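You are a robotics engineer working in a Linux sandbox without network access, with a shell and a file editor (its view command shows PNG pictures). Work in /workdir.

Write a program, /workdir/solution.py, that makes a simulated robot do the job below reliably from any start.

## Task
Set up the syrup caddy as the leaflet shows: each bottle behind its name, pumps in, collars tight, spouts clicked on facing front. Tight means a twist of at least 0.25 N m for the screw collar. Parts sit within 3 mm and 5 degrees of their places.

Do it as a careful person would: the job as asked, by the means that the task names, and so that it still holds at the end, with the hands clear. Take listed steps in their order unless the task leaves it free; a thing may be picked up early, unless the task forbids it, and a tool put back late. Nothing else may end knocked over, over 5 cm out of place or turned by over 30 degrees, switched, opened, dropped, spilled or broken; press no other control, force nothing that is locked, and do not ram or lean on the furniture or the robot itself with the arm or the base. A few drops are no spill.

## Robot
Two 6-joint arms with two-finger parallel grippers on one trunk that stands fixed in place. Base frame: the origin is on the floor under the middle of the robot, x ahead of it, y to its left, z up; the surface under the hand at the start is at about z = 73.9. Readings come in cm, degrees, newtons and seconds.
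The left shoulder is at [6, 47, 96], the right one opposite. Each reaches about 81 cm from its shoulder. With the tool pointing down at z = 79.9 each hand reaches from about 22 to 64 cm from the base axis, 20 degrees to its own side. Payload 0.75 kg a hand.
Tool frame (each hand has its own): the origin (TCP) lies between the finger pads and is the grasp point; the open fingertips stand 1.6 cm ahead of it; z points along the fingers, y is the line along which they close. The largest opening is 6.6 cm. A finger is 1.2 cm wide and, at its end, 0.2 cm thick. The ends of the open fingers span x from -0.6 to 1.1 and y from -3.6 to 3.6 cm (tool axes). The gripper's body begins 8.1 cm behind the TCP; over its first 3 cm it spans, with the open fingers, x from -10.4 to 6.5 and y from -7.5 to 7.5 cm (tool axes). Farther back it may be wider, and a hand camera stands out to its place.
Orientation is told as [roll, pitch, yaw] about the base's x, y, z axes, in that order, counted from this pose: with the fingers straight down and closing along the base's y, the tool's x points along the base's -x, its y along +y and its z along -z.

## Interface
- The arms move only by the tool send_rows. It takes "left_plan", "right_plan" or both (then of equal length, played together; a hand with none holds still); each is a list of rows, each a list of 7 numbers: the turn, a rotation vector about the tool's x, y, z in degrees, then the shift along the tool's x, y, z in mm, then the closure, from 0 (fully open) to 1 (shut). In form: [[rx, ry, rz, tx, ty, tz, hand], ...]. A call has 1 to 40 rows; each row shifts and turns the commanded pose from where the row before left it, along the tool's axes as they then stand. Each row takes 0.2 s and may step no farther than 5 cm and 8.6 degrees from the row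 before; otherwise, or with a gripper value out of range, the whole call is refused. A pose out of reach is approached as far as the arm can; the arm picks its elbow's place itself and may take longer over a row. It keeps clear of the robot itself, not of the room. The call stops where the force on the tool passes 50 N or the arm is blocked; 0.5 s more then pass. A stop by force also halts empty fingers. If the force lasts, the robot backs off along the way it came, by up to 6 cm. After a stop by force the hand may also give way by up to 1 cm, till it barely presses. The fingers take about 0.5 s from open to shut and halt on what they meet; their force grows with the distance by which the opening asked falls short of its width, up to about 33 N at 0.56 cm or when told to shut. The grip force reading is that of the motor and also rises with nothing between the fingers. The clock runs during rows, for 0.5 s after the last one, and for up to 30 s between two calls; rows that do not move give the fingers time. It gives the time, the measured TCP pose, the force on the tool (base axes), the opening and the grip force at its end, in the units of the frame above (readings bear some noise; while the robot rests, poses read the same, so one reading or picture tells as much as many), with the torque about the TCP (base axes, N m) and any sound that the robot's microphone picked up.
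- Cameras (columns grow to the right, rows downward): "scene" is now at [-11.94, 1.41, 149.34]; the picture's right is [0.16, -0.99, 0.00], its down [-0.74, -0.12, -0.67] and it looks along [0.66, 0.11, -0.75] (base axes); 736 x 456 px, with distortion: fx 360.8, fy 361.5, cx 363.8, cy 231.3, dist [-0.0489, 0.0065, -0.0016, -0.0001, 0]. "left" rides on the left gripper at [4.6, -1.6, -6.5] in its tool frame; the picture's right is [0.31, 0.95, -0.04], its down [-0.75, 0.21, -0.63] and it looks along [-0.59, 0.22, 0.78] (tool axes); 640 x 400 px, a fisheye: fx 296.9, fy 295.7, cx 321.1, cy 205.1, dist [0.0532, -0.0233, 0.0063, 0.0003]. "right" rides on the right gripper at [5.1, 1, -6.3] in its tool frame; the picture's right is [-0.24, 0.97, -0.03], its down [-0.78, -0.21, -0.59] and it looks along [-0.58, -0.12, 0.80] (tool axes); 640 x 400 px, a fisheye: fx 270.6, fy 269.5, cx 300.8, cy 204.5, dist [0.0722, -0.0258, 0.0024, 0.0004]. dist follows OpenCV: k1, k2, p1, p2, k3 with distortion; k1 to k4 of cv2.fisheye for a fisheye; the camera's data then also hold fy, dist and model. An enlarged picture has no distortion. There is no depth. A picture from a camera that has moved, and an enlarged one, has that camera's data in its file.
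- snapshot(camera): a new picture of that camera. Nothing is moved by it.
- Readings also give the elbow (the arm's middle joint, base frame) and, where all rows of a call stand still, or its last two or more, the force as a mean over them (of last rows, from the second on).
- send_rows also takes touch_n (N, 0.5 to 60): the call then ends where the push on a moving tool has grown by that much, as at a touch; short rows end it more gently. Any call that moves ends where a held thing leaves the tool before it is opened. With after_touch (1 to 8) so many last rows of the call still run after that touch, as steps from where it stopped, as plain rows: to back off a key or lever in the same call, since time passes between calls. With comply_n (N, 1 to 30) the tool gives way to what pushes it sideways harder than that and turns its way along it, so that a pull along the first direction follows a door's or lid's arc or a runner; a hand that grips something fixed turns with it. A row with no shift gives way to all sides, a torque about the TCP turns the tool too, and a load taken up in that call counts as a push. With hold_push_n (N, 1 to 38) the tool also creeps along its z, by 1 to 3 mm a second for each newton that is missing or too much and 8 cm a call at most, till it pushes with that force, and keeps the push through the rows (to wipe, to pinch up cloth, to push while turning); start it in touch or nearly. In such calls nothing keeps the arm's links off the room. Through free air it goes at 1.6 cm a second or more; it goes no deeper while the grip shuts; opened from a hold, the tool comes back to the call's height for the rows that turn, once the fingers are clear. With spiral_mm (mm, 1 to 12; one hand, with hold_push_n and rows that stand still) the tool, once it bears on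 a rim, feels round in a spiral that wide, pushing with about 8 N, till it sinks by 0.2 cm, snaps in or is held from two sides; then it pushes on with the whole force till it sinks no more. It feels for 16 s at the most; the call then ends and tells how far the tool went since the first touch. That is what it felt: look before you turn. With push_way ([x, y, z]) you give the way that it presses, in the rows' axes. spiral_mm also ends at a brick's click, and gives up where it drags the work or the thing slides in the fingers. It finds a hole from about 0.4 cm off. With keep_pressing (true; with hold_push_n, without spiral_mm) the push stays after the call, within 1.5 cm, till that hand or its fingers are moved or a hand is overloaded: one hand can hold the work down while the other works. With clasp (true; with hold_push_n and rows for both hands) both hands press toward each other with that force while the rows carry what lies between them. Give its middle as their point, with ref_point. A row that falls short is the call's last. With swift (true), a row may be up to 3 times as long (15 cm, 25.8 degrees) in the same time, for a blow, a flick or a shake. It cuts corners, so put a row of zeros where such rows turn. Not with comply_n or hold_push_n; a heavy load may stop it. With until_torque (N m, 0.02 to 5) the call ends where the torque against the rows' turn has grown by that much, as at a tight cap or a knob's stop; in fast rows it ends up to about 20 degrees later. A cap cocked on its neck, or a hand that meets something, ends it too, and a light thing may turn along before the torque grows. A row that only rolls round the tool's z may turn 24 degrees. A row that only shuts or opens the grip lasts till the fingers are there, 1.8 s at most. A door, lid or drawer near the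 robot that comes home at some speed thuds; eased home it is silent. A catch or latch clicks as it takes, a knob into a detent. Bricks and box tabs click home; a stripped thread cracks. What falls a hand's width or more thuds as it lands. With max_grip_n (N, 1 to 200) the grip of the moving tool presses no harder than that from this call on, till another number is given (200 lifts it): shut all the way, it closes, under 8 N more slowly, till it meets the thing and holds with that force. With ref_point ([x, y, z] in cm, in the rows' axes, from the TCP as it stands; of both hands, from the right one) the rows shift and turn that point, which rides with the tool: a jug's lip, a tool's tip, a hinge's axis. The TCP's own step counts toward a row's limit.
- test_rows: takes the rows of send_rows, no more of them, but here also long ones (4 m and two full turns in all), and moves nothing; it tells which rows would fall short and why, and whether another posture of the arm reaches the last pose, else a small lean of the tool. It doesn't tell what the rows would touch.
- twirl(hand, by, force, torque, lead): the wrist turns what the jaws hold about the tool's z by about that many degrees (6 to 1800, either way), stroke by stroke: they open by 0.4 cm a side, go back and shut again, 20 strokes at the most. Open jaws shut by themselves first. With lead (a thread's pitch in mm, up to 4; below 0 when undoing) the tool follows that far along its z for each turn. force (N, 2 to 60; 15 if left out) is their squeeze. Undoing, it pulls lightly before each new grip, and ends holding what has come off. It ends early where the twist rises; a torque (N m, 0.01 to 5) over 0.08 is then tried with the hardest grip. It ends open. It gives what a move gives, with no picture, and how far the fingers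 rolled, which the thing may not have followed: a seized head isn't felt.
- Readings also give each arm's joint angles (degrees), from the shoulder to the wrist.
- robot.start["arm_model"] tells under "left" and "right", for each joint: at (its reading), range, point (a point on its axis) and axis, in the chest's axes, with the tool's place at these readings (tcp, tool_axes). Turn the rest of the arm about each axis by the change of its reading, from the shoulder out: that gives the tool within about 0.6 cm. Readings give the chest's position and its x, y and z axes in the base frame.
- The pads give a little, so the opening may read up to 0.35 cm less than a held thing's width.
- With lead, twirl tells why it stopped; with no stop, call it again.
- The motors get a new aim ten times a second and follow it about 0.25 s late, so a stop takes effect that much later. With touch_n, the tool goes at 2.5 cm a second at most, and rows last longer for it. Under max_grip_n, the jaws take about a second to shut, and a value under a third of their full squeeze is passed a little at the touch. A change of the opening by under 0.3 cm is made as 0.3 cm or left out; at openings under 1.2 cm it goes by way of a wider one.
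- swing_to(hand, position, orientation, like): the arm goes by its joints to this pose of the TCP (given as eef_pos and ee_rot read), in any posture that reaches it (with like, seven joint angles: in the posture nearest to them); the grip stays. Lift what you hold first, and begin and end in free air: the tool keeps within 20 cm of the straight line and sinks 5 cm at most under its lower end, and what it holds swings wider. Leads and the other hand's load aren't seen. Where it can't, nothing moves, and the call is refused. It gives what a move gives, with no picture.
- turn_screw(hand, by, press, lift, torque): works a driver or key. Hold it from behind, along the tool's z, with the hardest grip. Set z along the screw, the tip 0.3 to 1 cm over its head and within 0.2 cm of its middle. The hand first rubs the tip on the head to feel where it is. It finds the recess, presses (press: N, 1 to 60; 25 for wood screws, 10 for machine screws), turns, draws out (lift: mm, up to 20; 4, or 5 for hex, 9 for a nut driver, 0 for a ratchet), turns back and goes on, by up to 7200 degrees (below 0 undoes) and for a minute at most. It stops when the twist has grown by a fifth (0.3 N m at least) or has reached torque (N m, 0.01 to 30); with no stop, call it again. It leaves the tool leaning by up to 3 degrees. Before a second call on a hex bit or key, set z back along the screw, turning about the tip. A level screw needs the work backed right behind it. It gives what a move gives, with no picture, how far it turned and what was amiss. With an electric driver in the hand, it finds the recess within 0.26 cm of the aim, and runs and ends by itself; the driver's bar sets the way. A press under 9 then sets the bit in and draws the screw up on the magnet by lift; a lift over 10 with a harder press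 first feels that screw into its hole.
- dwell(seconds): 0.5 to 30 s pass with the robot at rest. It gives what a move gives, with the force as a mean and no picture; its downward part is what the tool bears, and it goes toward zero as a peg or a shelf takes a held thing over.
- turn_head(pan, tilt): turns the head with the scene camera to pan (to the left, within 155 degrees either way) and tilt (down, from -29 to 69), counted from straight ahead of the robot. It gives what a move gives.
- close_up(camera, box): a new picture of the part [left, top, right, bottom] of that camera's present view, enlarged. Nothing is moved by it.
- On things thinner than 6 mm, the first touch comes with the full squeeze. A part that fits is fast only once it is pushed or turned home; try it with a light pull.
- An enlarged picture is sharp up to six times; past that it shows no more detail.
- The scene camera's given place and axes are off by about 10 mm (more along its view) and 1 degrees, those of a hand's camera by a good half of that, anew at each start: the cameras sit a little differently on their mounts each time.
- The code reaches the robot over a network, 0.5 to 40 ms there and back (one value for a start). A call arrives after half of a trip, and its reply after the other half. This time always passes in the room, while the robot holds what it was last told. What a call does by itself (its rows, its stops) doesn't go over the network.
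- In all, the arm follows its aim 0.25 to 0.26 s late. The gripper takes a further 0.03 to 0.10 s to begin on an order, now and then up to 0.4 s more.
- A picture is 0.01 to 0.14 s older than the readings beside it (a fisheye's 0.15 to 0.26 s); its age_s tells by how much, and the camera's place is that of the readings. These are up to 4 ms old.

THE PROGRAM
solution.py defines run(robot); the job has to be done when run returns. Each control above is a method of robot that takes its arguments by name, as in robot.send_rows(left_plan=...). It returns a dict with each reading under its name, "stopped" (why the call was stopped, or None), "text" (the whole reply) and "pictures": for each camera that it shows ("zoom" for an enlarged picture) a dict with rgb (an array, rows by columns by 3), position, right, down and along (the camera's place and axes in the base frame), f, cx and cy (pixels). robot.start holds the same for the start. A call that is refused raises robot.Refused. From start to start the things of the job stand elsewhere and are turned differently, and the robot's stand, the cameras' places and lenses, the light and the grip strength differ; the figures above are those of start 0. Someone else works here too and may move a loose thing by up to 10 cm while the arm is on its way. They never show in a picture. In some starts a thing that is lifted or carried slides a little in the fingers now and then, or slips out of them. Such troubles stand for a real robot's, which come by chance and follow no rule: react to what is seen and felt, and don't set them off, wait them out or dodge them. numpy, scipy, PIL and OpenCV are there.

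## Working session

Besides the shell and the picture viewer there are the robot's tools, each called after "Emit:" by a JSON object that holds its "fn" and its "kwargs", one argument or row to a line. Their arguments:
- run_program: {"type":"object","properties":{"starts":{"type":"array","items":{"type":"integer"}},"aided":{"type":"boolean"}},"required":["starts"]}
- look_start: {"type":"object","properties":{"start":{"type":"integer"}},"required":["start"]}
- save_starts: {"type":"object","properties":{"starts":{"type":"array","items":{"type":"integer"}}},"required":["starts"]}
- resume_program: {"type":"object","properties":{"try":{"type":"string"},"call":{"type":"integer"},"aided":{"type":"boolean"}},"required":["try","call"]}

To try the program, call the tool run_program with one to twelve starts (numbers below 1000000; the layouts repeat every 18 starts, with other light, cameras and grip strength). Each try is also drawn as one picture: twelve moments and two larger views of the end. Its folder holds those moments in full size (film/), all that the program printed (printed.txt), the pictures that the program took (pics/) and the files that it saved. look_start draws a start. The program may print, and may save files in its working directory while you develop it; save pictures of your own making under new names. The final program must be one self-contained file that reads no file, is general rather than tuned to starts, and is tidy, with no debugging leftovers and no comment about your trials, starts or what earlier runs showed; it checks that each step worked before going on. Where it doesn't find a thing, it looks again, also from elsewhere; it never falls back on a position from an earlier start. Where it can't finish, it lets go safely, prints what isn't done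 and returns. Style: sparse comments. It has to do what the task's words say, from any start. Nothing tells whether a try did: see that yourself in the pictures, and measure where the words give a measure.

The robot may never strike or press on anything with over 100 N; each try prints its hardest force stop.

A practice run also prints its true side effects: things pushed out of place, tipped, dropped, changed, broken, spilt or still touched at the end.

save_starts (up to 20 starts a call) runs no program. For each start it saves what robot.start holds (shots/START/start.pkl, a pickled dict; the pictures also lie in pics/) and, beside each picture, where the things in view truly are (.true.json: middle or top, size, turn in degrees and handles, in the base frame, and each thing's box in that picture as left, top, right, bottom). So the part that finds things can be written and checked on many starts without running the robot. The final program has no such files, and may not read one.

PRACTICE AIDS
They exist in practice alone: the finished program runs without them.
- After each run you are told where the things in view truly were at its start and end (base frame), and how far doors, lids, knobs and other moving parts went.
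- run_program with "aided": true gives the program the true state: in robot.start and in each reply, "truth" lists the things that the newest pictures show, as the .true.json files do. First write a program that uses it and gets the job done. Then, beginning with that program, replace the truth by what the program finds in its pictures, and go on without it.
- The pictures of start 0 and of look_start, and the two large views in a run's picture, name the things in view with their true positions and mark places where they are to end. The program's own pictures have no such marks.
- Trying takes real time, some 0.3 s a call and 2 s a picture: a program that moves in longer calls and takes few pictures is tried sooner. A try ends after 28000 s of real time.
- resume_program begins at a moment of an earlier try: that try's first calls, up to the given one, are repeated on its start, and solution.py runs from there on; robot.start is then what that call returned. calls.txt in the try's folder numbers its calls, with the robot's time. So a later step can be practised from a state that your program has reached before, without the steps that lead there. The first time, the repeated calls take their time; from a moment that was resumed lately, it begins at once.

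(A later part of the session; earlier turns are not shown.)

View /workdir/pics/sc0.png

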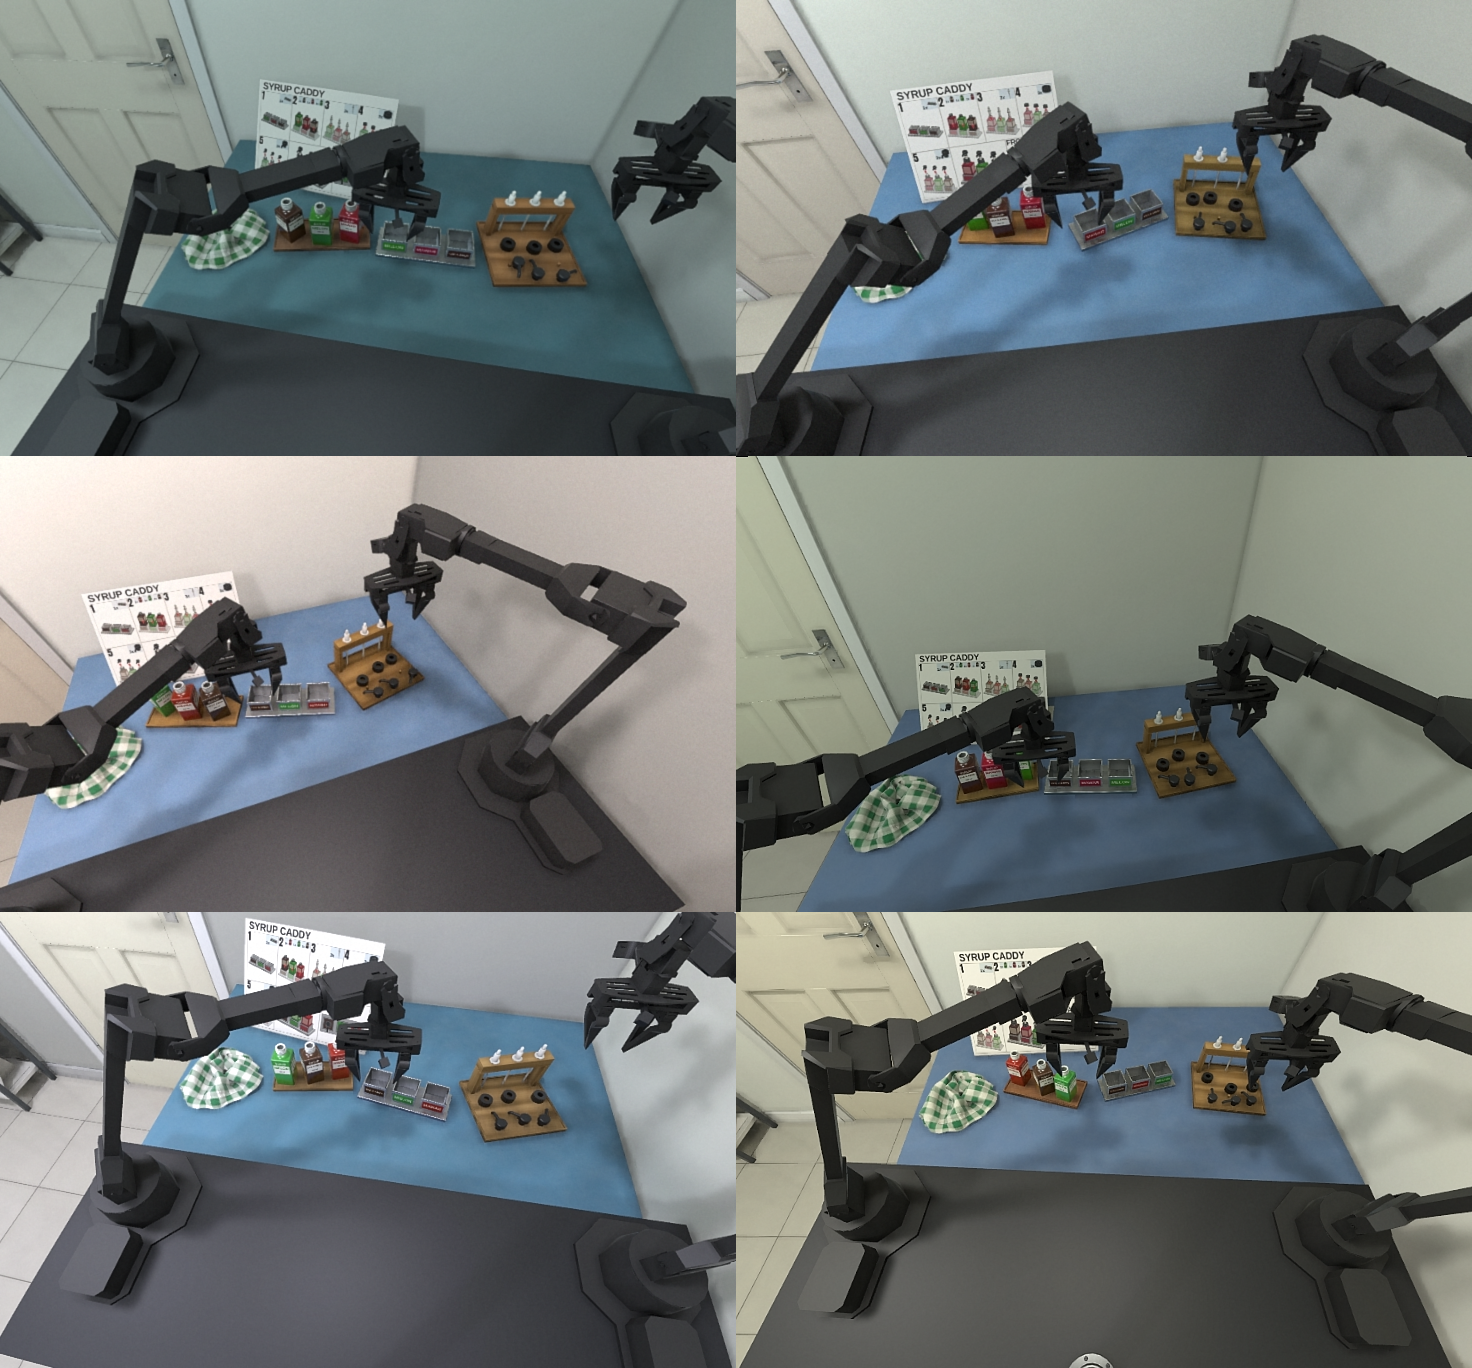

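```bash
mkdir -p /workdir/dev; cd /workdir; cat > dev/base0.py <<'E'
import numpy as np, cv2, pickle
from scipy.spatial.transform import Rotation as Rot
R0 = np.diag([-1.0, 1.0, -1.0])
def rpy2R(rpy):
    return Rot.from_euler('xyz', rpy, degrees=True).as_matrix() @ R0
def R2rpy(R):
    return Rot.from_matrix(R @ R0.T).as_euler('xyz', degrees=True)
def proj(cam, P):
    P = np.atleast_2d(P) - cam['position']
    x, y, z = P @ cam['right'], P @ cam['down'], P @ cam['along']
    m = cam.get('model'); fy = cam.get('fy', cam['f'])
    if m == 'fisheye':
        r = np.hypot(x, y) + 1e-12; t = np.arctan2(r, z); k = cam['dist']
        td = t * (1 + k[0]*t**2 + k[1]*t**4 + k[2]*t**6 + k[3]*t**8)
        a, b = td * x / r, td * y / r
    else:
        a, b = x / z, y / z
        if m == 'radial':
            k = cam['dist']; r2 = a*a + b*b; g = 1 + k[0]*r2 + k[1]*r2**2 + k[4]*r2**3
            a, b = a*g + 2*k[2]*a*b + k[3]*(r2 + 2*a*a), b*g + k[2]*(r2 + 2*b*b) + 2*k[3]*a*b
    return np.stack([cam['f']*a + cam['cx'], fy*b + cam['cy']], -1)
E
cat dev/base0.py > solution.py; cat >> solution.py <<'E'
def run(robot):
    import os, sys
    print(os.getcwd(), os.listdir('.'))
    r = robot.swing_to(hand='left', position=[30,50,105], orientation=[0,0,0])
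    print(r['text']); print(list(r.keys()))
    r = robot.turn_head(pan=0, tilt=45)
    print(r['text'], list(r['pictures']))
    r = robot.snapshot(camera='scene')
    print(r['text'], list(r.keys()))
    print(r['truth'])
    cam = r['pictures']['scene']
    def zoom(P, w):
        u, v = proj(cam, np.array(P, float))[0]
        q = robot.close_up(camera='scene', box=[int(u-w), int(v-w*.62), int(u+w), int(v+w*.62)])
        z = q['pictures']['zoom']
        print({k: (v if k != 'rgb' else v.shape) for k, v in z.items()})
    zoom([74, 25, 88], 95)
    zoom([74, 33, 93], 45)
    zoom([74, 17, 93], 45)
    zoom([72, 33, 81], 45)
    zoom([72, 17, 81], 45)
    tr = r['truth']
    things = tr['things'] if isinstance(tr, dict) else tr
    for t in things:
        if t['name'] in ('syrup caddy', 'pump stand', 'bottle board'):
            zoom(t['centre'], 70 if t['name'] != 'pump stand' else 85)
E
```

```text
(no output)
```

Emit:
{"fn": "run_program", "kwargs": {
  "starts": [0],
  "aided": true
}}

```text
start 0: the program ran to its end; ended at 3 s after 10 calls; force stops 0; side effects: none; picture: runs/002_start0/film.png
truly, at the start (base frame, cm): syrup caddy middle [51.6, -4.4, 76.5], turned -90.0 degrees; melon syrup bottle middle [49.7, 23.1, 80.9], turned -85.0 degrees; syrup pump middle [60.3, -24.0, 82.4], turned 9.0 degrees; rose syrup bottle middle [52.0, 15.7, 80.9], turned 84.0 degrees; syrup pump middle [61.4, -30.4, 82.4], turned -93.0 degrees; palm sugar syrup bottle middle [49.8, 31.8, 80.9], turned 54.0 degrees; syrup pump middle [62.4, -36.7, 82.4], turned -59.0 degrees; screw collar middle [55.1, -26.0, 75.6], turned -57.0 degrees; pump spout middle [47.2, -27.7, 76.1], turned -94.0 degrees; screw collar middle [55.2, -32.9,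 75.6], turned 162.0 degrees; pump spout middle [47.6, -31.8, 76.1], turned 105.0 degrees; screw collar middle [56.9, -38.8, 75.6], turned 49.0 degrees; pump spout middle [47.1, -39.8, 76.1], turned 30.0 degrees; pump stand middle [54.4, -31.5, 79.8], turned -80.0 degrees; bottle board middle [51.5, 23.9, 74.5], turned -78.0 degrees
truly, at the end (base frame, cm): syrup caddy middle [51.6, -4.4, 76.5], turned -90.0 degrees; melon syrup bottle middle [49.7, 23.1, 80.9], turned -85.0 degrees; syrup pump middle [60.3, -24.0, 82.4], turned 9.0 degrees; rose syrup bottle middle [52.0, 15.7, 80.9], turned 84.0 degrees; syrup pump middle [61.4, -30.4, 82.4], turned -93.0 degrees; palm sugar syrup bottle middle [49.8, 31.8, 80.9], turned 54.0 degrees; syrup pump middle [62.4, -36.7, 82.4], turned -59.0 degrees; screw collar middle [55.1, -26.0, 75.6], turned -57.0 degrees; pump spout middle [47.2, -27.7, 76.1], turned -94.0 degrees; screw collar middle [55.2, -32.9, 75.6], turned 162.0 degrees; pump spout middle [47.6, -31.8, 76.1], turned 105.0 degrees; screw collar middle [56.9, -38.8, 75.6], turned 49.0 degrees; pump spout middle [47.1, -39.8, 76.1], turned 30.0 degrees; pump stand middle [54.4, -31.5, 79.8], turned -80.0 degrees; napkin middle [47.8, 49.6, 75.8], its own corners [[48.1, 47.8, 73.9], [52.5, 40.6, 74.9], [50.2, 38.9, 73.9], [36.7, 57.6, 73.9]], 31% lying open
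yaw': 49.0, 'tilt': 0, 'foot_top_z': [74.7, 76.5]}, {'name': 'pump spout', 'centre': [47.1, -39.8, 76.1], 'size': [3.0, 6.2, 2.8], 'yaw': 30.0, 'tilt': 0, 'foot_top_z': [74.7, 77.5]}, {'name': 'pump stand', 'centre': [54.4, -31.5, 79.8], 'size': [23.5, 21.3, 11.9], 'yaw': -80.0, 'tilt': 0, 'foot_top_z': [73.9, 85.8]}, {'name': 'napkin', 'centre': [47.8, 49.6, 75.8], 'corners': [[35.7, 47.5, 73.9], [50.2, 38.9, 73.9], [54.0, 56.0, 73.9], [40.7, 60.4, 74.1]], 'top_z': 79.2, 'own_corners': [[48.1, 47.8, 73.9], [52.5, 40.6, 74.9], [50.2, 38.9, 73.9], [36.7, 57.6, 73.9]], 'lies_open': 0.31}]
{'position': array([-1.1490e+01, -1.0000e-02,  1.4985e+02]), 'right': array([-0.0014, -1.    ,  0.    ]), 'down': array([-0.7065,  0.001 , -0.7077]), 'along': array([ 0.7077, -0.001 , -0.7065]), 'f': 1370.6, 'cx': 703.1, 'cy': 450.9, 'age_s': 0.132, 'rgb': (454, 736, 3)}
{'position': array([-1.1490e+01, -1.0000e-02,  1.4985e+02]), 'right': array([-0.0015, -1.    ,  0.    ]), 'down': array([-0.7065,  0.001 , -0.7077]), 'along': array([ 0.7077, -0.001 , -0.7065]), 'f': 2878.4, 'cx': 1324.6, 'cy': 807.3, 'age_s': 0.118, 'rgb': (454, 736, 3)}
{'position': array([-1.1490e+01, -1.0000e-02,  1.4985e+02]), 'right': array([-0.0015, -1.    ,  0.    ]), 'down': array([-0.7065,  0.001 , -0.7077]), 'along': array([ 0.7077, -0.001 , -0.7065]), 'f': 2927.9, 'cx': 872.5, 'cy': 819.1, 'age_s': 0.125, 'rgb': (454, 736, 3)}
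{'position': array([-1.1490e+01, -1.0000e-02,  1.4985e+02]), 'right': array([-0.0015, -1.    ,  0.    ]), 'down': array([-0.7065,  0.001 , -0.7077]), 'along': array([ 0.7077, -0.0011, -0.7065]), 'f': 2905.4, 'cx': 1266.5, 'cy': 508.6, 'age_s': 0.112, 'rgb': (454, 736, 3)}
{'position': array([-1.1490e+01, -1.0000e-02,  1.4985e+02]), 'right': array([-0.0015, -1.    ,  0.    ]), 'down': array([-0.7065,  0.0011, -0.7077]), 'along': array([ 0.7077, -0.0011, -0.7065]), 'f': 2933.6, 'cx': 839.9, 'cy': 510.3, 'age_s': 0.132, 'rgb': (454, 736, 3)}
{'position': array([-1.1490e+01, -1.0000e-02,  1.4985e+02]), 'right': array([-0.0015, -1.    ,  0.    ]), 'down': array([-0.7065,  0.0011, -0.7077]), 'along': array([ 0.7077, -0.0011, -0.7065]), 'f': 1878.5, 'cx': 288.3, 'cy': 84.8, 'age_s': 0.129, 'rgb': (454, 736, 3)}
{'position': array([-1.1490e+01, -1.0000e-02,  1.4985e+02]), 'right': array([-0.0015, -1.    ,  0.    ]), 'down': array([-0.7065,  0.0011, -0.7077]), 'along': array([ 0.7077, -0.0011, -0.7065]), 'f': 1523.6, 'cx': -130.2, 'cy': 180.1, 'age_s': 0.116, 'rgb': (454, 736, 3)}
```

```bash
cd /workdir; ls -R runs; head -c 3500 runs/002_start0/printed.txt; cat runs/002_start0/calls.txt
```

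```text
runs:
002_start0

runs/002_start0:
calls.txt
film
film.png
pics
printed.txt
solution.py

runs/002_start0/film:
00_0s.png
01_0s.png
02_0s.png
03_3s.png
04_3s.png
05_3s.png
06_3s.png
07_3s.png
08_3s.png
09_3s.png
10_3s.png
11_3s.png

runs/002_start0/pics:
000_left.json
000_left.png
000_right.json
000_right.png
000_scene.json
000_scene.png
003_scene.json
003_scene.png
004_zoom.json
004_zoom.png
005_zoom.json
005_zoom.png
006_zoom.json
006_zoom.png
007_zoom.json
007_zoom.png
008_zoom.json
008_zoom.png
009_zoom.json
009_zoom.png
010_zoom.json
010_zoom.png
/workdir/runs/002_start0 ['.link', 'solution.py', 'printed.txt', 'pics']
time_s: 1.9
left_eef_pos: [30.07, 49.92, 104.66]
left_ee_rot: [-0.1, 1.1, 0.0]
left_force: [2.7, -0.3, 2.9]
left_moment: [-0.02, 0.13, 0.01]
left_finger_gap: 6.6
left_grip_force: 0.1
left_joint angles: [-6.9, -21.3, 0.0, 114.1, 0.0, 88.3, -6.9]
left_elbow: [0.69, 46.41, 126.1]
right_eef_pos: [40.21, -38.99, 104.64]
right_ee_rot: [-0.3, 0.8, 0.1]
right_force: [0.3, 0.3, -0.5]
right_moment: [0.02, -0.05, 0.02]
right_finger_gap: 6.6
right_grip_force: 0.0
right_joint angles: [13.2, -0.9, 0.0, 93.7, -0.1, 88.1, 13.0]
right_elbow: [11.3, -45.67, 126.1]
chest position: [-0.0, -0.01, 95.98]
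chest axes: [[1.0, 0.0001, 0.0], [-0.0001, 1.0, 0.0], [0.0, 0.0, 1.0]]
head pan, tilt: [9.1, 48.2]
['stopped', 'text', 'time_s', 'left_eef_pos', 'left_ee_rot', 'left_force', 'left_moment', 'left_finger_gap', 'left_grip_force', 'left_joint angles', 'left_elbow', 'right_eef_pos', 'right_ee_rot', 'right_force', 'right_moment', 'right_finger_gap', 'right_grip_force', 'right_joint angles', 'right_elbow', 'chest position', 'chest axes', 'head pan, tilt', 'truth', 'pictures']
time_s: 3.1
left_eef_pos: [30.06, 49.91, 104.61]
left_ee_rot: [-0.1, 1.1, 0.0]
left_force: [3.2, -0.1, 1.9]
left_moment: [0.0, 0.1, -0.01]
left_finger_gap: 6.6
left_grip_force: 0.1
left_joint angles: [-6.9, -21.3, 0.0, 114.2, 0.0, 88.2, -6.9]
left_elbow: [0.69, 46.41, 126.1]
right_eef_pos: [40.21, -39.0, 104.64]
right_ee_rot: [-0.3, 0.8, 0.1]
right_force: [-0.5, 0.1, 0.6]
right_moment: [0.06, -0.01, 0.02]
right_finger_gap: 6.6
right_grip_force: 0.1
right_joint angles: [13.2, -0.9, 0.0, 93.7, -0.1, 88.1, 13.0]
right_elbow: [11.3, -45.67, 126.1]
chest position: [-0.0, -0.01, 95.98]
chest axes: [[1.0, 0.0, 0.0], [0.0, 1.0, 0.0], [0.0, 0.0, 1.0]]
head pan, tilt: [-0.1, 45.0] []
taken ['stopped', 'text', 'taken', 'truth', 'pictures']
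[{'name': 'syrup caddy', 'centre': [51.6, -4.4, 76.5], 'size': [25.8, 9.8, 5.3], 'yaw': -90.0, 'tilt': 0, 'foot_top_z': [73.9, 79.2]}, {'name': 'melon syrup bottle', 'centre': [49.7, 23.1, 80.9], 'size': [5.3, 5.3, 12.4], 'yaw': -85.0, 'tilt': 0, 'foot_top_z': [74.7, 87.0]}, {'name': 'syrup pump', 'centre': [60.3, -24.0, 82.4], 'size': [2.6, 2.6, 14.2], 'yaw': 9.0, 'tilt': 0, 'foot_top_z': [75.4, 89.5]}, {'name': 'rose syrup bottle', 'centre': [52.0, 15.7, 80.9], 'size': [5.3, 5.3, 12.4], 'yaw': 84.0, 'tilt': 0, 'foot_top_z': [74.7, 87.0]}, {'name': 'syrup pump', 'centre': [61.4, -30.4, 82.4], 'size': [2.6, 2.6, 14.2], 'yaw': -93.0, 'tilt': 0, 'foot_top_z': [75.4, 89.5]}, {'name': 'palm sugar syrup bottle', 'centre': [49.8, 31.8, 80.9], 'size': [5.3, 5.3, 12.4], 'yaw': 54.0, 'tilt': 0, 'foot_top_z': [74.7, 87.1]}, {'name': 'syrup pump', 'centre': [62.4, -36.7, 82.4], 'size': [2.6, 2.6, 14.2], 'yaw': -59.0, 'tilt': 0, 'foot_top_z': [75.4, 89.5]}, {'name': 'screw collar', 'centre': [55.1, -26.0, 75.6], 'size': [3.7, 3.7, 1.8], 'yaw': -57.0, 'tilt': 0, 'foot_top_z': [74.7, 76.5]}, {'name': 'pump spout', 'centre': [47.2, -27.7, 76.1], 'size': [3.0, 6.2, 2.8], 'yaw': -94.0, 'tilt': 0, 'foot_top_z': [74.7, 77.5]}, {'name': 'screw collar', 'centre': [55.2, -32.9, 75.6], 'size': [3.7, 3.7, 1.8], 'yaw': 162.0, 'tilt': 0, 'foot_top_z': [74.7, 76.5]}, {'name': 'pump spout', 'centre': [47.6, -31.8, 76.1], 'size': [3.0, 6.2, 2.8], 'yaw': 105.0, 'tilt': 0, 'foot_top_z': [74.7, 77.5]}, {'name': 'screw collar', 'centre': [56.9, -38.8, 75.6], 'size': [3.7, 3.7, 1.8], 'yaw': 49.0, 'tilt': 0, 'foot_top_z': [74.7, 761 1.9 s swing_to
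2 3.1 s turn_head
3 3.1 s snapshot
4 3.1 s close_up
5 3.1 s close_up
6 3.2 s close_up
7 3.2 s close_up
8 3.2 s close_up
9 3.2 s close_up
10 3.3 s close_up
```

View /workdir/runs/002_start0/film.png

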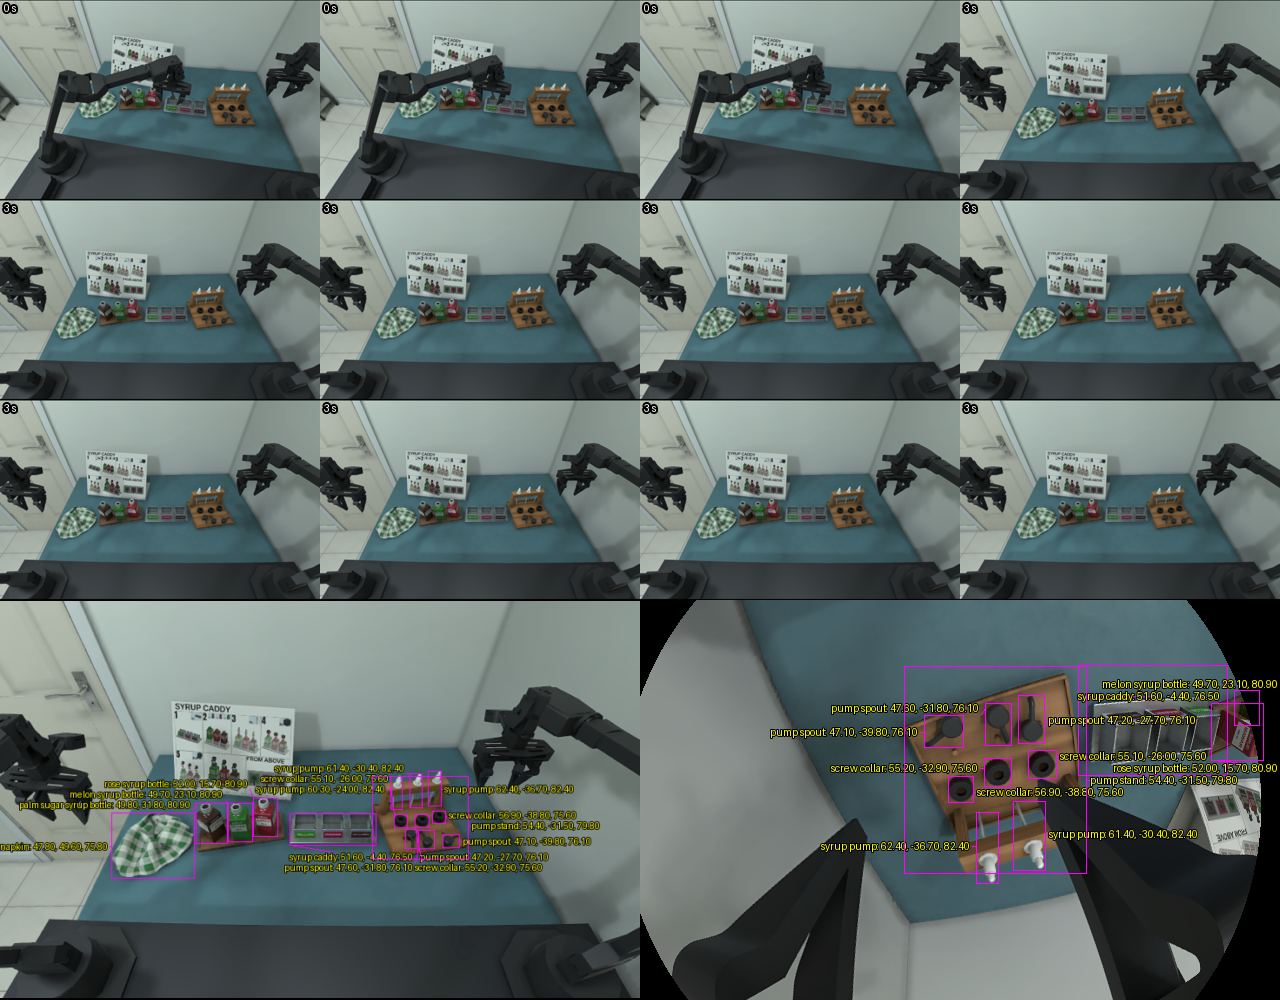

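```bash
cd /workdir; cat > mont.py <<'E'
import sys, cv2, numpy as np
out=sys.argv[1]; n=int(sys.argv[2]); fs=sys.argv[3:]
sc=1
if fs[0].startswith('s='): sc=float(fs[0][2:]); fs=fs[1:]
ims=[cv2.imread(f) for f in fs]
if sc!=1: ims=[cv2.resize(i,None,fx=sc,fy=sc,interpolation=cv2.INTER_AREA if sc<1 else cv2.INTER_CUBIC) for i in ims]
h=max(i.shape[0] for i in ims); w=max(i.shape[1] for i in ims)
rows=(len(ims)+n-1)//n
G=np.zeros((rows*h,n*w,3),np.uint8)
for k,i in enumerate(ims):
    i=i.copy()
    p=fs[k].split('/')
    lab=p[-1][:-4] if len(set(f.rsplit('/',1)[0] for f in fs))==1 else p[1]+' '+p[-1][:-4]
    cv2.putText(i,lab,(3,12),0,0.42,(0,0,0),3);cv2.putText(i,lab,(3,12),0,0.42,(0,255,255),1)
    G[k//n*h:k//n*h+i.shape[0],k%n*w:k%n*w+i.shape[1]]=i
cv2.imwrite(out,G)
E
cd runs/002_start0/pics; python3 /workdir/mont.py /workdir/pics/a.png 2 005_zoom.png 006_zoom.png 007_zoom.png 008_zoom.png;  python3 /workdir/mont.py /workdir/pics/b.png 2 004_zoom.png 003_scene.png 009_zoom.png 010_zoom.png
```

```text
Traceback (most recent call last):
  File "/workdir/mont.py", line 13, in <module>
    lab=p[-1][:-4] if len(set(f.rsplit('/',1)[0] for f in fs))==1 else p[1]+' '+p[-1][:-4]
                                                                       ~^^^
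IndexError: list index out of range
Traceback (most recent call last):
  File "/workdir/mont.py", line 13, in <module>
    lab=p[-1][:-4] if len(set(f.rsplit('/',1)[0] for f in fs))==1 else p[1]+' '+p[-1][:-4]
                                                                       ~^^^
IndexError: list index out of range
```

View /workdir/pics/a.png

```text
The path /workdir/pics/a.png does not exist. Please provide a valid path.
```

View /workdir/pics/b.png

```text
The path /workdir/pics/b.png does not exist. Please provide a valid path.
```

```bash
cd /workdir; sed -i "s/lab=p\[-1\]\[:-4\] if len/lab=p[-1][:-4] if len(p)<3 or len/" mont.py
cd runs/002_start0/pics; python3 /workdir/mont.py /workdir/pics/a.png 2 005_zoom.png 006_zoom.png 007_zoom.png 008_zoom.png;  python3 /workdir/mont.py /workdir/pics/b.png 2 004_zoom.png 003_scene.png 009_zoom.png 010_zoom.png
```

```text
(no output)
```

View /workdir/pics/a.png

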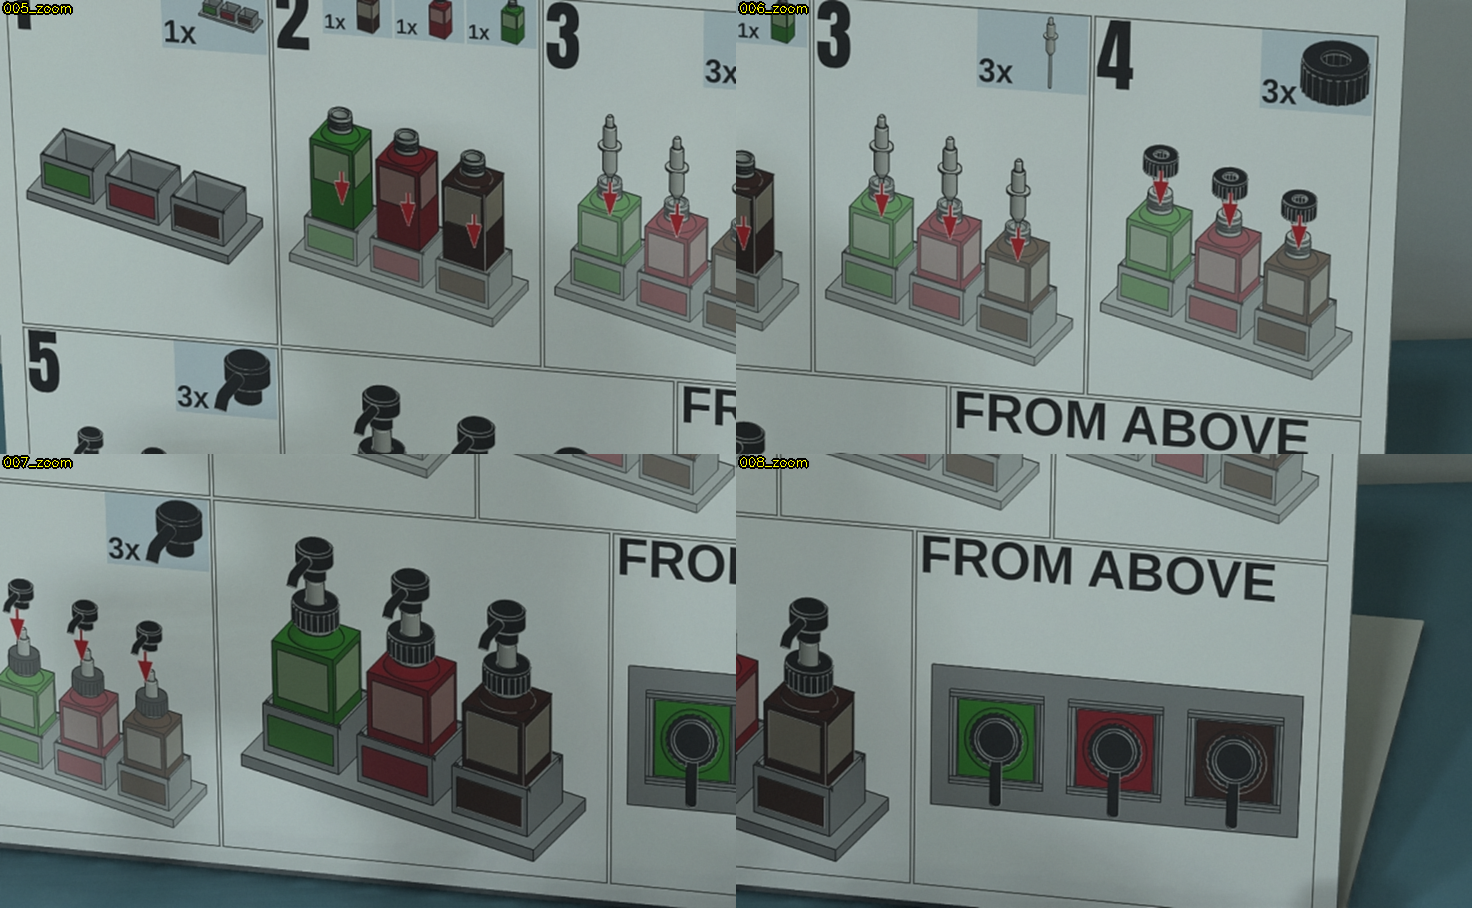

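View /workdir/pics/b.png

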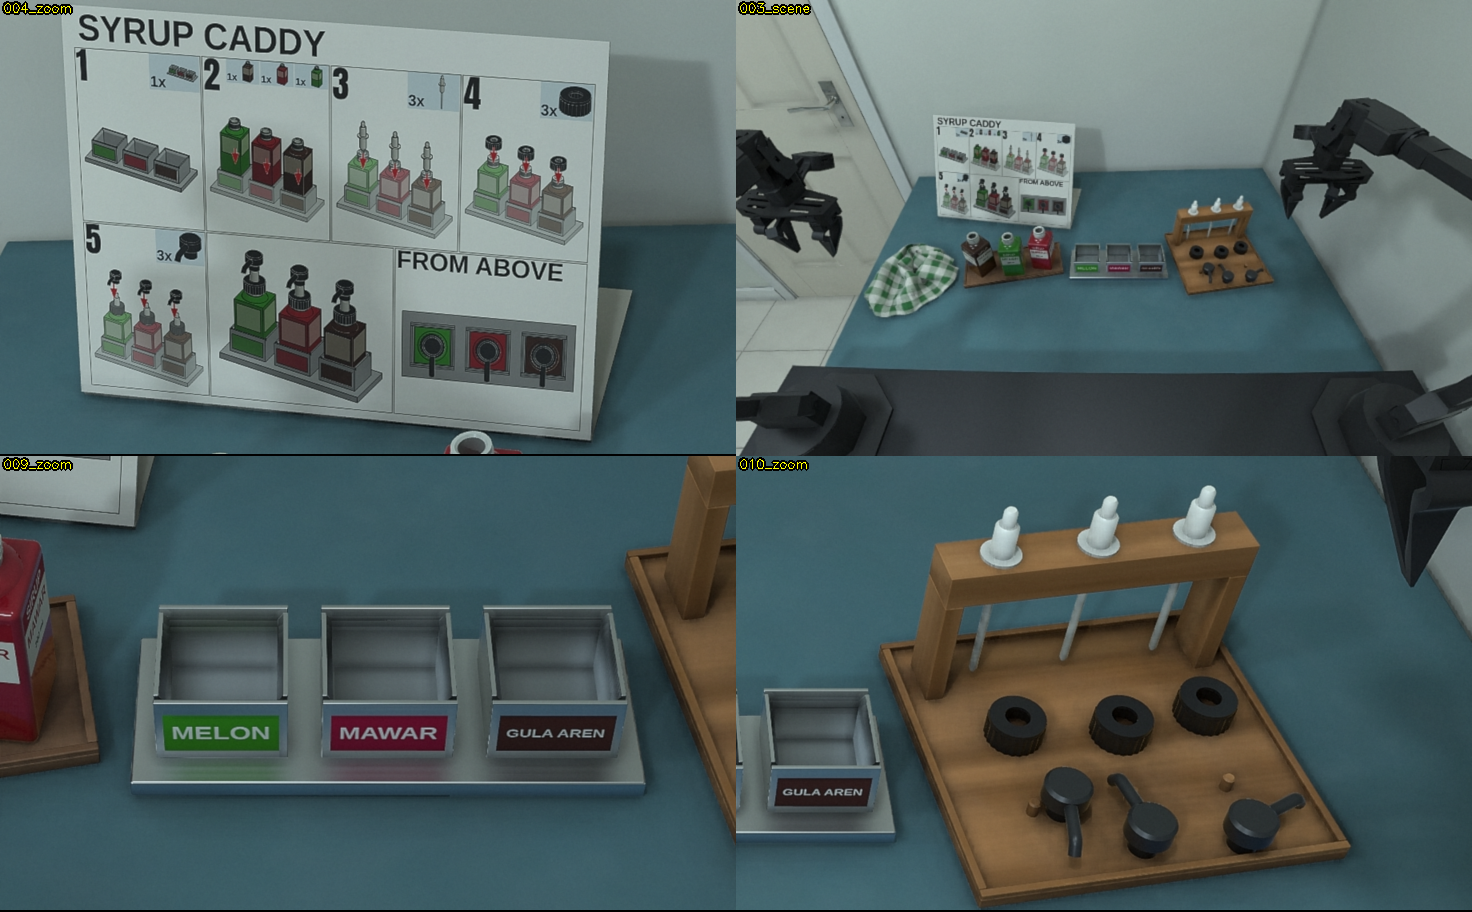

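```bash
cd /workdir; cat dev/base0.py > solution.py; cat >> solution.py <<'E'
def run(robot):
    import time
    def show(tag, r, h='right'):
        print(tag, r['time_s'], r[h+'_eef_pos'], r[h+'_ee_rot'], r[h+'_force'], r[h+'_finger_gap'], r[h+'_joint angles'], r['stopped'], list(r['pictures']), round(time.time()-t0,1))
    t0=time.time()
    r = robot.swing_to(hand='left', position=[30,50,105], orientation=[0,0,0])
    r = robot.turn_head(pan=-5, tilt=50)
    r = robot.swing_to(hand='right', position=[35,-10,92], orientation=[0,0,0]); show('swing', r)
    cam = robot.snapshot(camera='scene')['pictures']['scene']
    def zoom(P, w):
        u, v = proj(cam, np.array(P, float))[0]
        q = robot.close_up(camera='scene', box=[int(u-w), int(v-w*.62), int(u+w), int(v+w*.62)])
    def rows(tag, rs, **k):
        r = robot.send_rows(right_plan=rs, **k); show(tag, r); return r
    for i in range(2): r = rows('zero', [[0]*7])
    print(r['text'])
    zoom([35,-10,97], 130)
    robot.snapshot(camera='right')
    for ax in (3,4,5):
        for d in (1,1,1,1,1,1,-1,-1,-1,-1,-1,-1,10,-10):
            row=[0]*7; row[ax]=d
            rows(f'ax{ax} {d}', [row])
    rows('half', [[0]*6+[.5]])
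    robot.snapshot(camera='right')
    rows('shut', [[0]*6+[1]])
    robot.snapshot(camera='right')
    zoom([35,-10,95], 65)
    rows('roll', [[0,0,22.5,0,0,0,0]]*4)
    zoom([35,-10,97], 130)
    rows('roll', [[0,0,-22.5,0,0,0,0]]*8)
    zoom([35,-10,97], 130)
    r = robot.swing_to(hand='right', position=[35,-10,100], orientation=[0,-80,80]); show('swing', r)
    zoom([35,-16,101], 100)
E
```

```text
(no output)
```

Emit:
{"fn": "run_program", "kwargs": {
  "starts": [0],
  "aided": true
}}

```text
start 0: the program ran to its end; ended at 45 s after 61 calls; force stops 0; side effects: none; picture: runs/003_start0/film.png
truly, at the start (base frame, cm): syrup caddy middle [51.6, -4.4, 76.5], turned -90.0 degrees; melon syrup bottle middle [49.7, 23.1, 80.9], turned -85.0 degrees; syrup pump middle [60.3, -24.0, 82.4], turned 9.0 degrees; rose syrup bottle middle [52.0, 15.7, 80.9], turned 84.0 degrees; syrup pump middle [61.4, -30.4, 82.4], turned -93.0 degrees; palm sugar syrup bottle middle [49.8, 31.8, 80.9], turned 54.0 degrees; syrup pump middle [62.4, -36.7, 82.4], turned -59.0 degrees; screw collar middle [55.1, -26.0, 75.6], turned -57.0 degrees; pump spout middle [47.2, -27.7, 76.1], turned -94.0 degrees; screw collar middle [55.2, -32.9, 75.6], turned 162.0 degrees; pump spout middle [47.6, -31.8, 76.1], turned 105.0 degrees; screw collar middle [56.9, -38.8, 75.6], turned 49.0 degrees; pump spout middle [47.1, -39.8, 76.1], turned 30.0 degrees; pump stand middle [54.4, -31.5, 79.8], turned -80.0 degrees; bottle board middle [51.5, 23.9, 74.5], turned -78.0 degrees
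truly, at the end (base frame, cm): syrup caddy middle [51.6, -4.4, 76.5], turned -90.0 degrees; melon syrup bottle middle [49.7, 23.1, 80.9], turned -85.0 degrees; syrup pump middle [60.3, -24.0, 82.4], turned 9.0 degrees; rose syrup bottle middle [52.0, 15.7, 80.9], turned 84.0 degrees; syrup pump middle [61.4, -30.4, 82.4], turned -93.0 degrees; palm sugar syrup bottle middle [49.8, 31.8, 80.9], turned 54.0 degrees; syrup pump middle [62.4, -36.7, 82.4], turned -59.0 degrees; screw collar middle [55.1, -26.0, 75.6], turned -57.0 degrees; pump spout middle [47.2, -27.7, 76.1], turned -94.0 degrees; screw collar middle [55.2, -32.9, 75.6], turned 162.0 degrees; pump spout middle [47.6, -31.8, 76.1], turned 105.0 degrees; screw collar middle [56.9, -38.8, 75.6], turned 49.0 degrees; pump spout middle [47.1, -39.8, 76.1], turned 30.0 degrees; napkin middle [47.8, 49.6, 75.8], its own corners [[48.1, 47.8, 73.9], [52.5, 40.6, 74.9], [50.2, 38.9, 73.9], [36.7, 57.6, 73.9]], 31% lying open; pump stand middle [54.4, -31.5, 79.8], turned -80.0 degrees
 1.1, 0.1] [3.3, 4.4, 0.2] 6.6 [52.1, 27.3, 0.0, 81.0, -0.1, 73.7, 52.0] None [] 19.5
ax5 1 26.8 [34.77, -10.13, 90.43] [-1.7, 1.2, 0.1] [3.6, 4.7, -0.7] 6.6 [52.1, 27.3, 0.0, 81.2, -0.1, 73.6, 51.9] None [] 19.9
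ax5 1 27.5 [34.8, -10.09, 90.41] [-1.6, 1.1, 0.1] [3.6, 3.7, -0.5] 6.6 [52.1, 27.3, 0.0, 81.2, -0.1, 73.4, 51.9] None [] 20.6
ax5 1 28.2 [34.8, -10.09, 90.4] [-1.6, 1.1, 0.1] [3.2, 3.2, 0.5] 6.6 [52.1, 27.3, 0.0, 81.2, -0.1, 73.4, 51.9] None [] 21.0
ax5 1 28.9 [34.77, -10.15, 90.25] [-1.6, 1.1, 0.1] [3.7, 4.6, -0.7] 6.6 [52.1, 27.3, 0.0, 81.5, -0.1, 73.1, 51.9] None [] 21.5
ax5 1 29.6 [34.78, -10.14, 90.24] [-1.6, 1.1, 0.1] [2.3, 4.1, 0.3] 6.6 [52.1, 27.3, 0.0, 81.6, -0.1, 73.1, 51.9] None [] 21.9
ax5 1 30.3 [34.73, -10.18, 90.14] [-1.6, 1.1, 0.1] [2.9, 3.8, -0.4] 6.6 [52.1, 27.3, 0.0, 81.8, -0.1, 72.8, 51.9] None [] 22.3
ax5 -1 31.1 [34.75, -10.2, 90.12] [-1.6, 1.1, 0.1] [1.9, 2.2, 0.2] 6.6 [52.0, 27.3, 0.0, 81.8, -0.1, 72.8, 51.9] None [] 22.8
ax5 -1 31.8 [34.75, -10.2, 90.12] [-1.6, 1.1, 0.1] [2.7, 3.2, -1.8] 6.6 [52.0, 27.3, 0.0, 81.8, -0.1, 72.8, 51.9] None [] 23.2
ax5 -1 32.5 [34.73, -10.21, 90.12] [-1.7, 1.2, 0.1] [3.0, 3.0, -1.9] 6.6 [52.0, 27.3, 0.0, 81.8, -0.1, 72.9, 51.9] None [] 23.6
ax5 -1 33.2 [34.68, -10.3, 90.13] [-1.9, 1.3, 0.1] [0.9, 0.9, -2.2] 6.6 [52.0, 27.3, 0.0, 81.8, -0.1, 73.2, 51.9] None [] 24.2
ax5 -1 33.9 [34.65, -10.34, 90.13] [-2.0, 1.4, 0.1] [0.8, 0.4, -1.8] 6.6 [52.0, 27.3, 0.0, 81.8, -0.1, 73.3, 51.9] None [] 24.6
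ax5 -1 34.6 [34.63, -10.35, 90.13] [-2.1, 1.5, 0.1] [0.7, 1.0, -1.8] 6.6 [52.0, 27.3, 0.0, 81.8, -0.1, 73.4, 51.9] None [] 25.0
ax5 10 35.3 [34.81, -10.13, 89.98] [-1.3, 0.9, 0.1] [2.4, 3.4, -0.2] 6.6 [52.0, 27.3, 0.0, 82.1, -0.1, 72.2, 51.9] None [] 25.5
ax5 -10 36.0 [34.63, -10.37, 90.1] [-2.1, 1.5, 0.1] [-1.0, -0.8, -2.2] 6.6 [52.0, 27.3, 0.0, 81.9, -0.1, 73.4, 51.9] None [] 25.9
half 37.0 [34.62, -10.33, 90.18] [-1.9, 1.5, 0.1] [1.4, 0.8, -1.8] 3.3 [52.0, 27.2, 0.0, 81.9, 0.0, 73.3, 51.9] None [] 26.4
shut 37.9 [34.62, -10.34, 90.18] [-2.0, 1.5, 0.1] [1.0, 1.8, -1.5] 0.0 [52.0, 27.2, 0.0, 81.9, 0.0, 73.4, 51.9] None [] 27.6
roll 39.2 [34.62, -10.36, 90.18] [-1.5, -2.0, -89.2] [0.6, 1.8, -1.3] 6.6 [52.0, 27.2, 0.0, 81.9, 0.0, 73.4, 141.2] None [] 29.7
roll 41.4 [34.72, -10.26, 90.33] [1.4, 1.7, 89.6] [1.9, 1.9, -0.8] 6.6 [52.0, 27.2, 0.0, 81.7, 0.0, 73.4, -37.6] None [] 31.6
swing 44.6 [35.03, -9.87, 98.77] [3.8, -78.7, 76.0] [3.3, 2.4, -3.3] 6.6 [34.9, 9.3, 0.0, 127.6, -61.9, -51.9, 38.6] None [] 34.2
```

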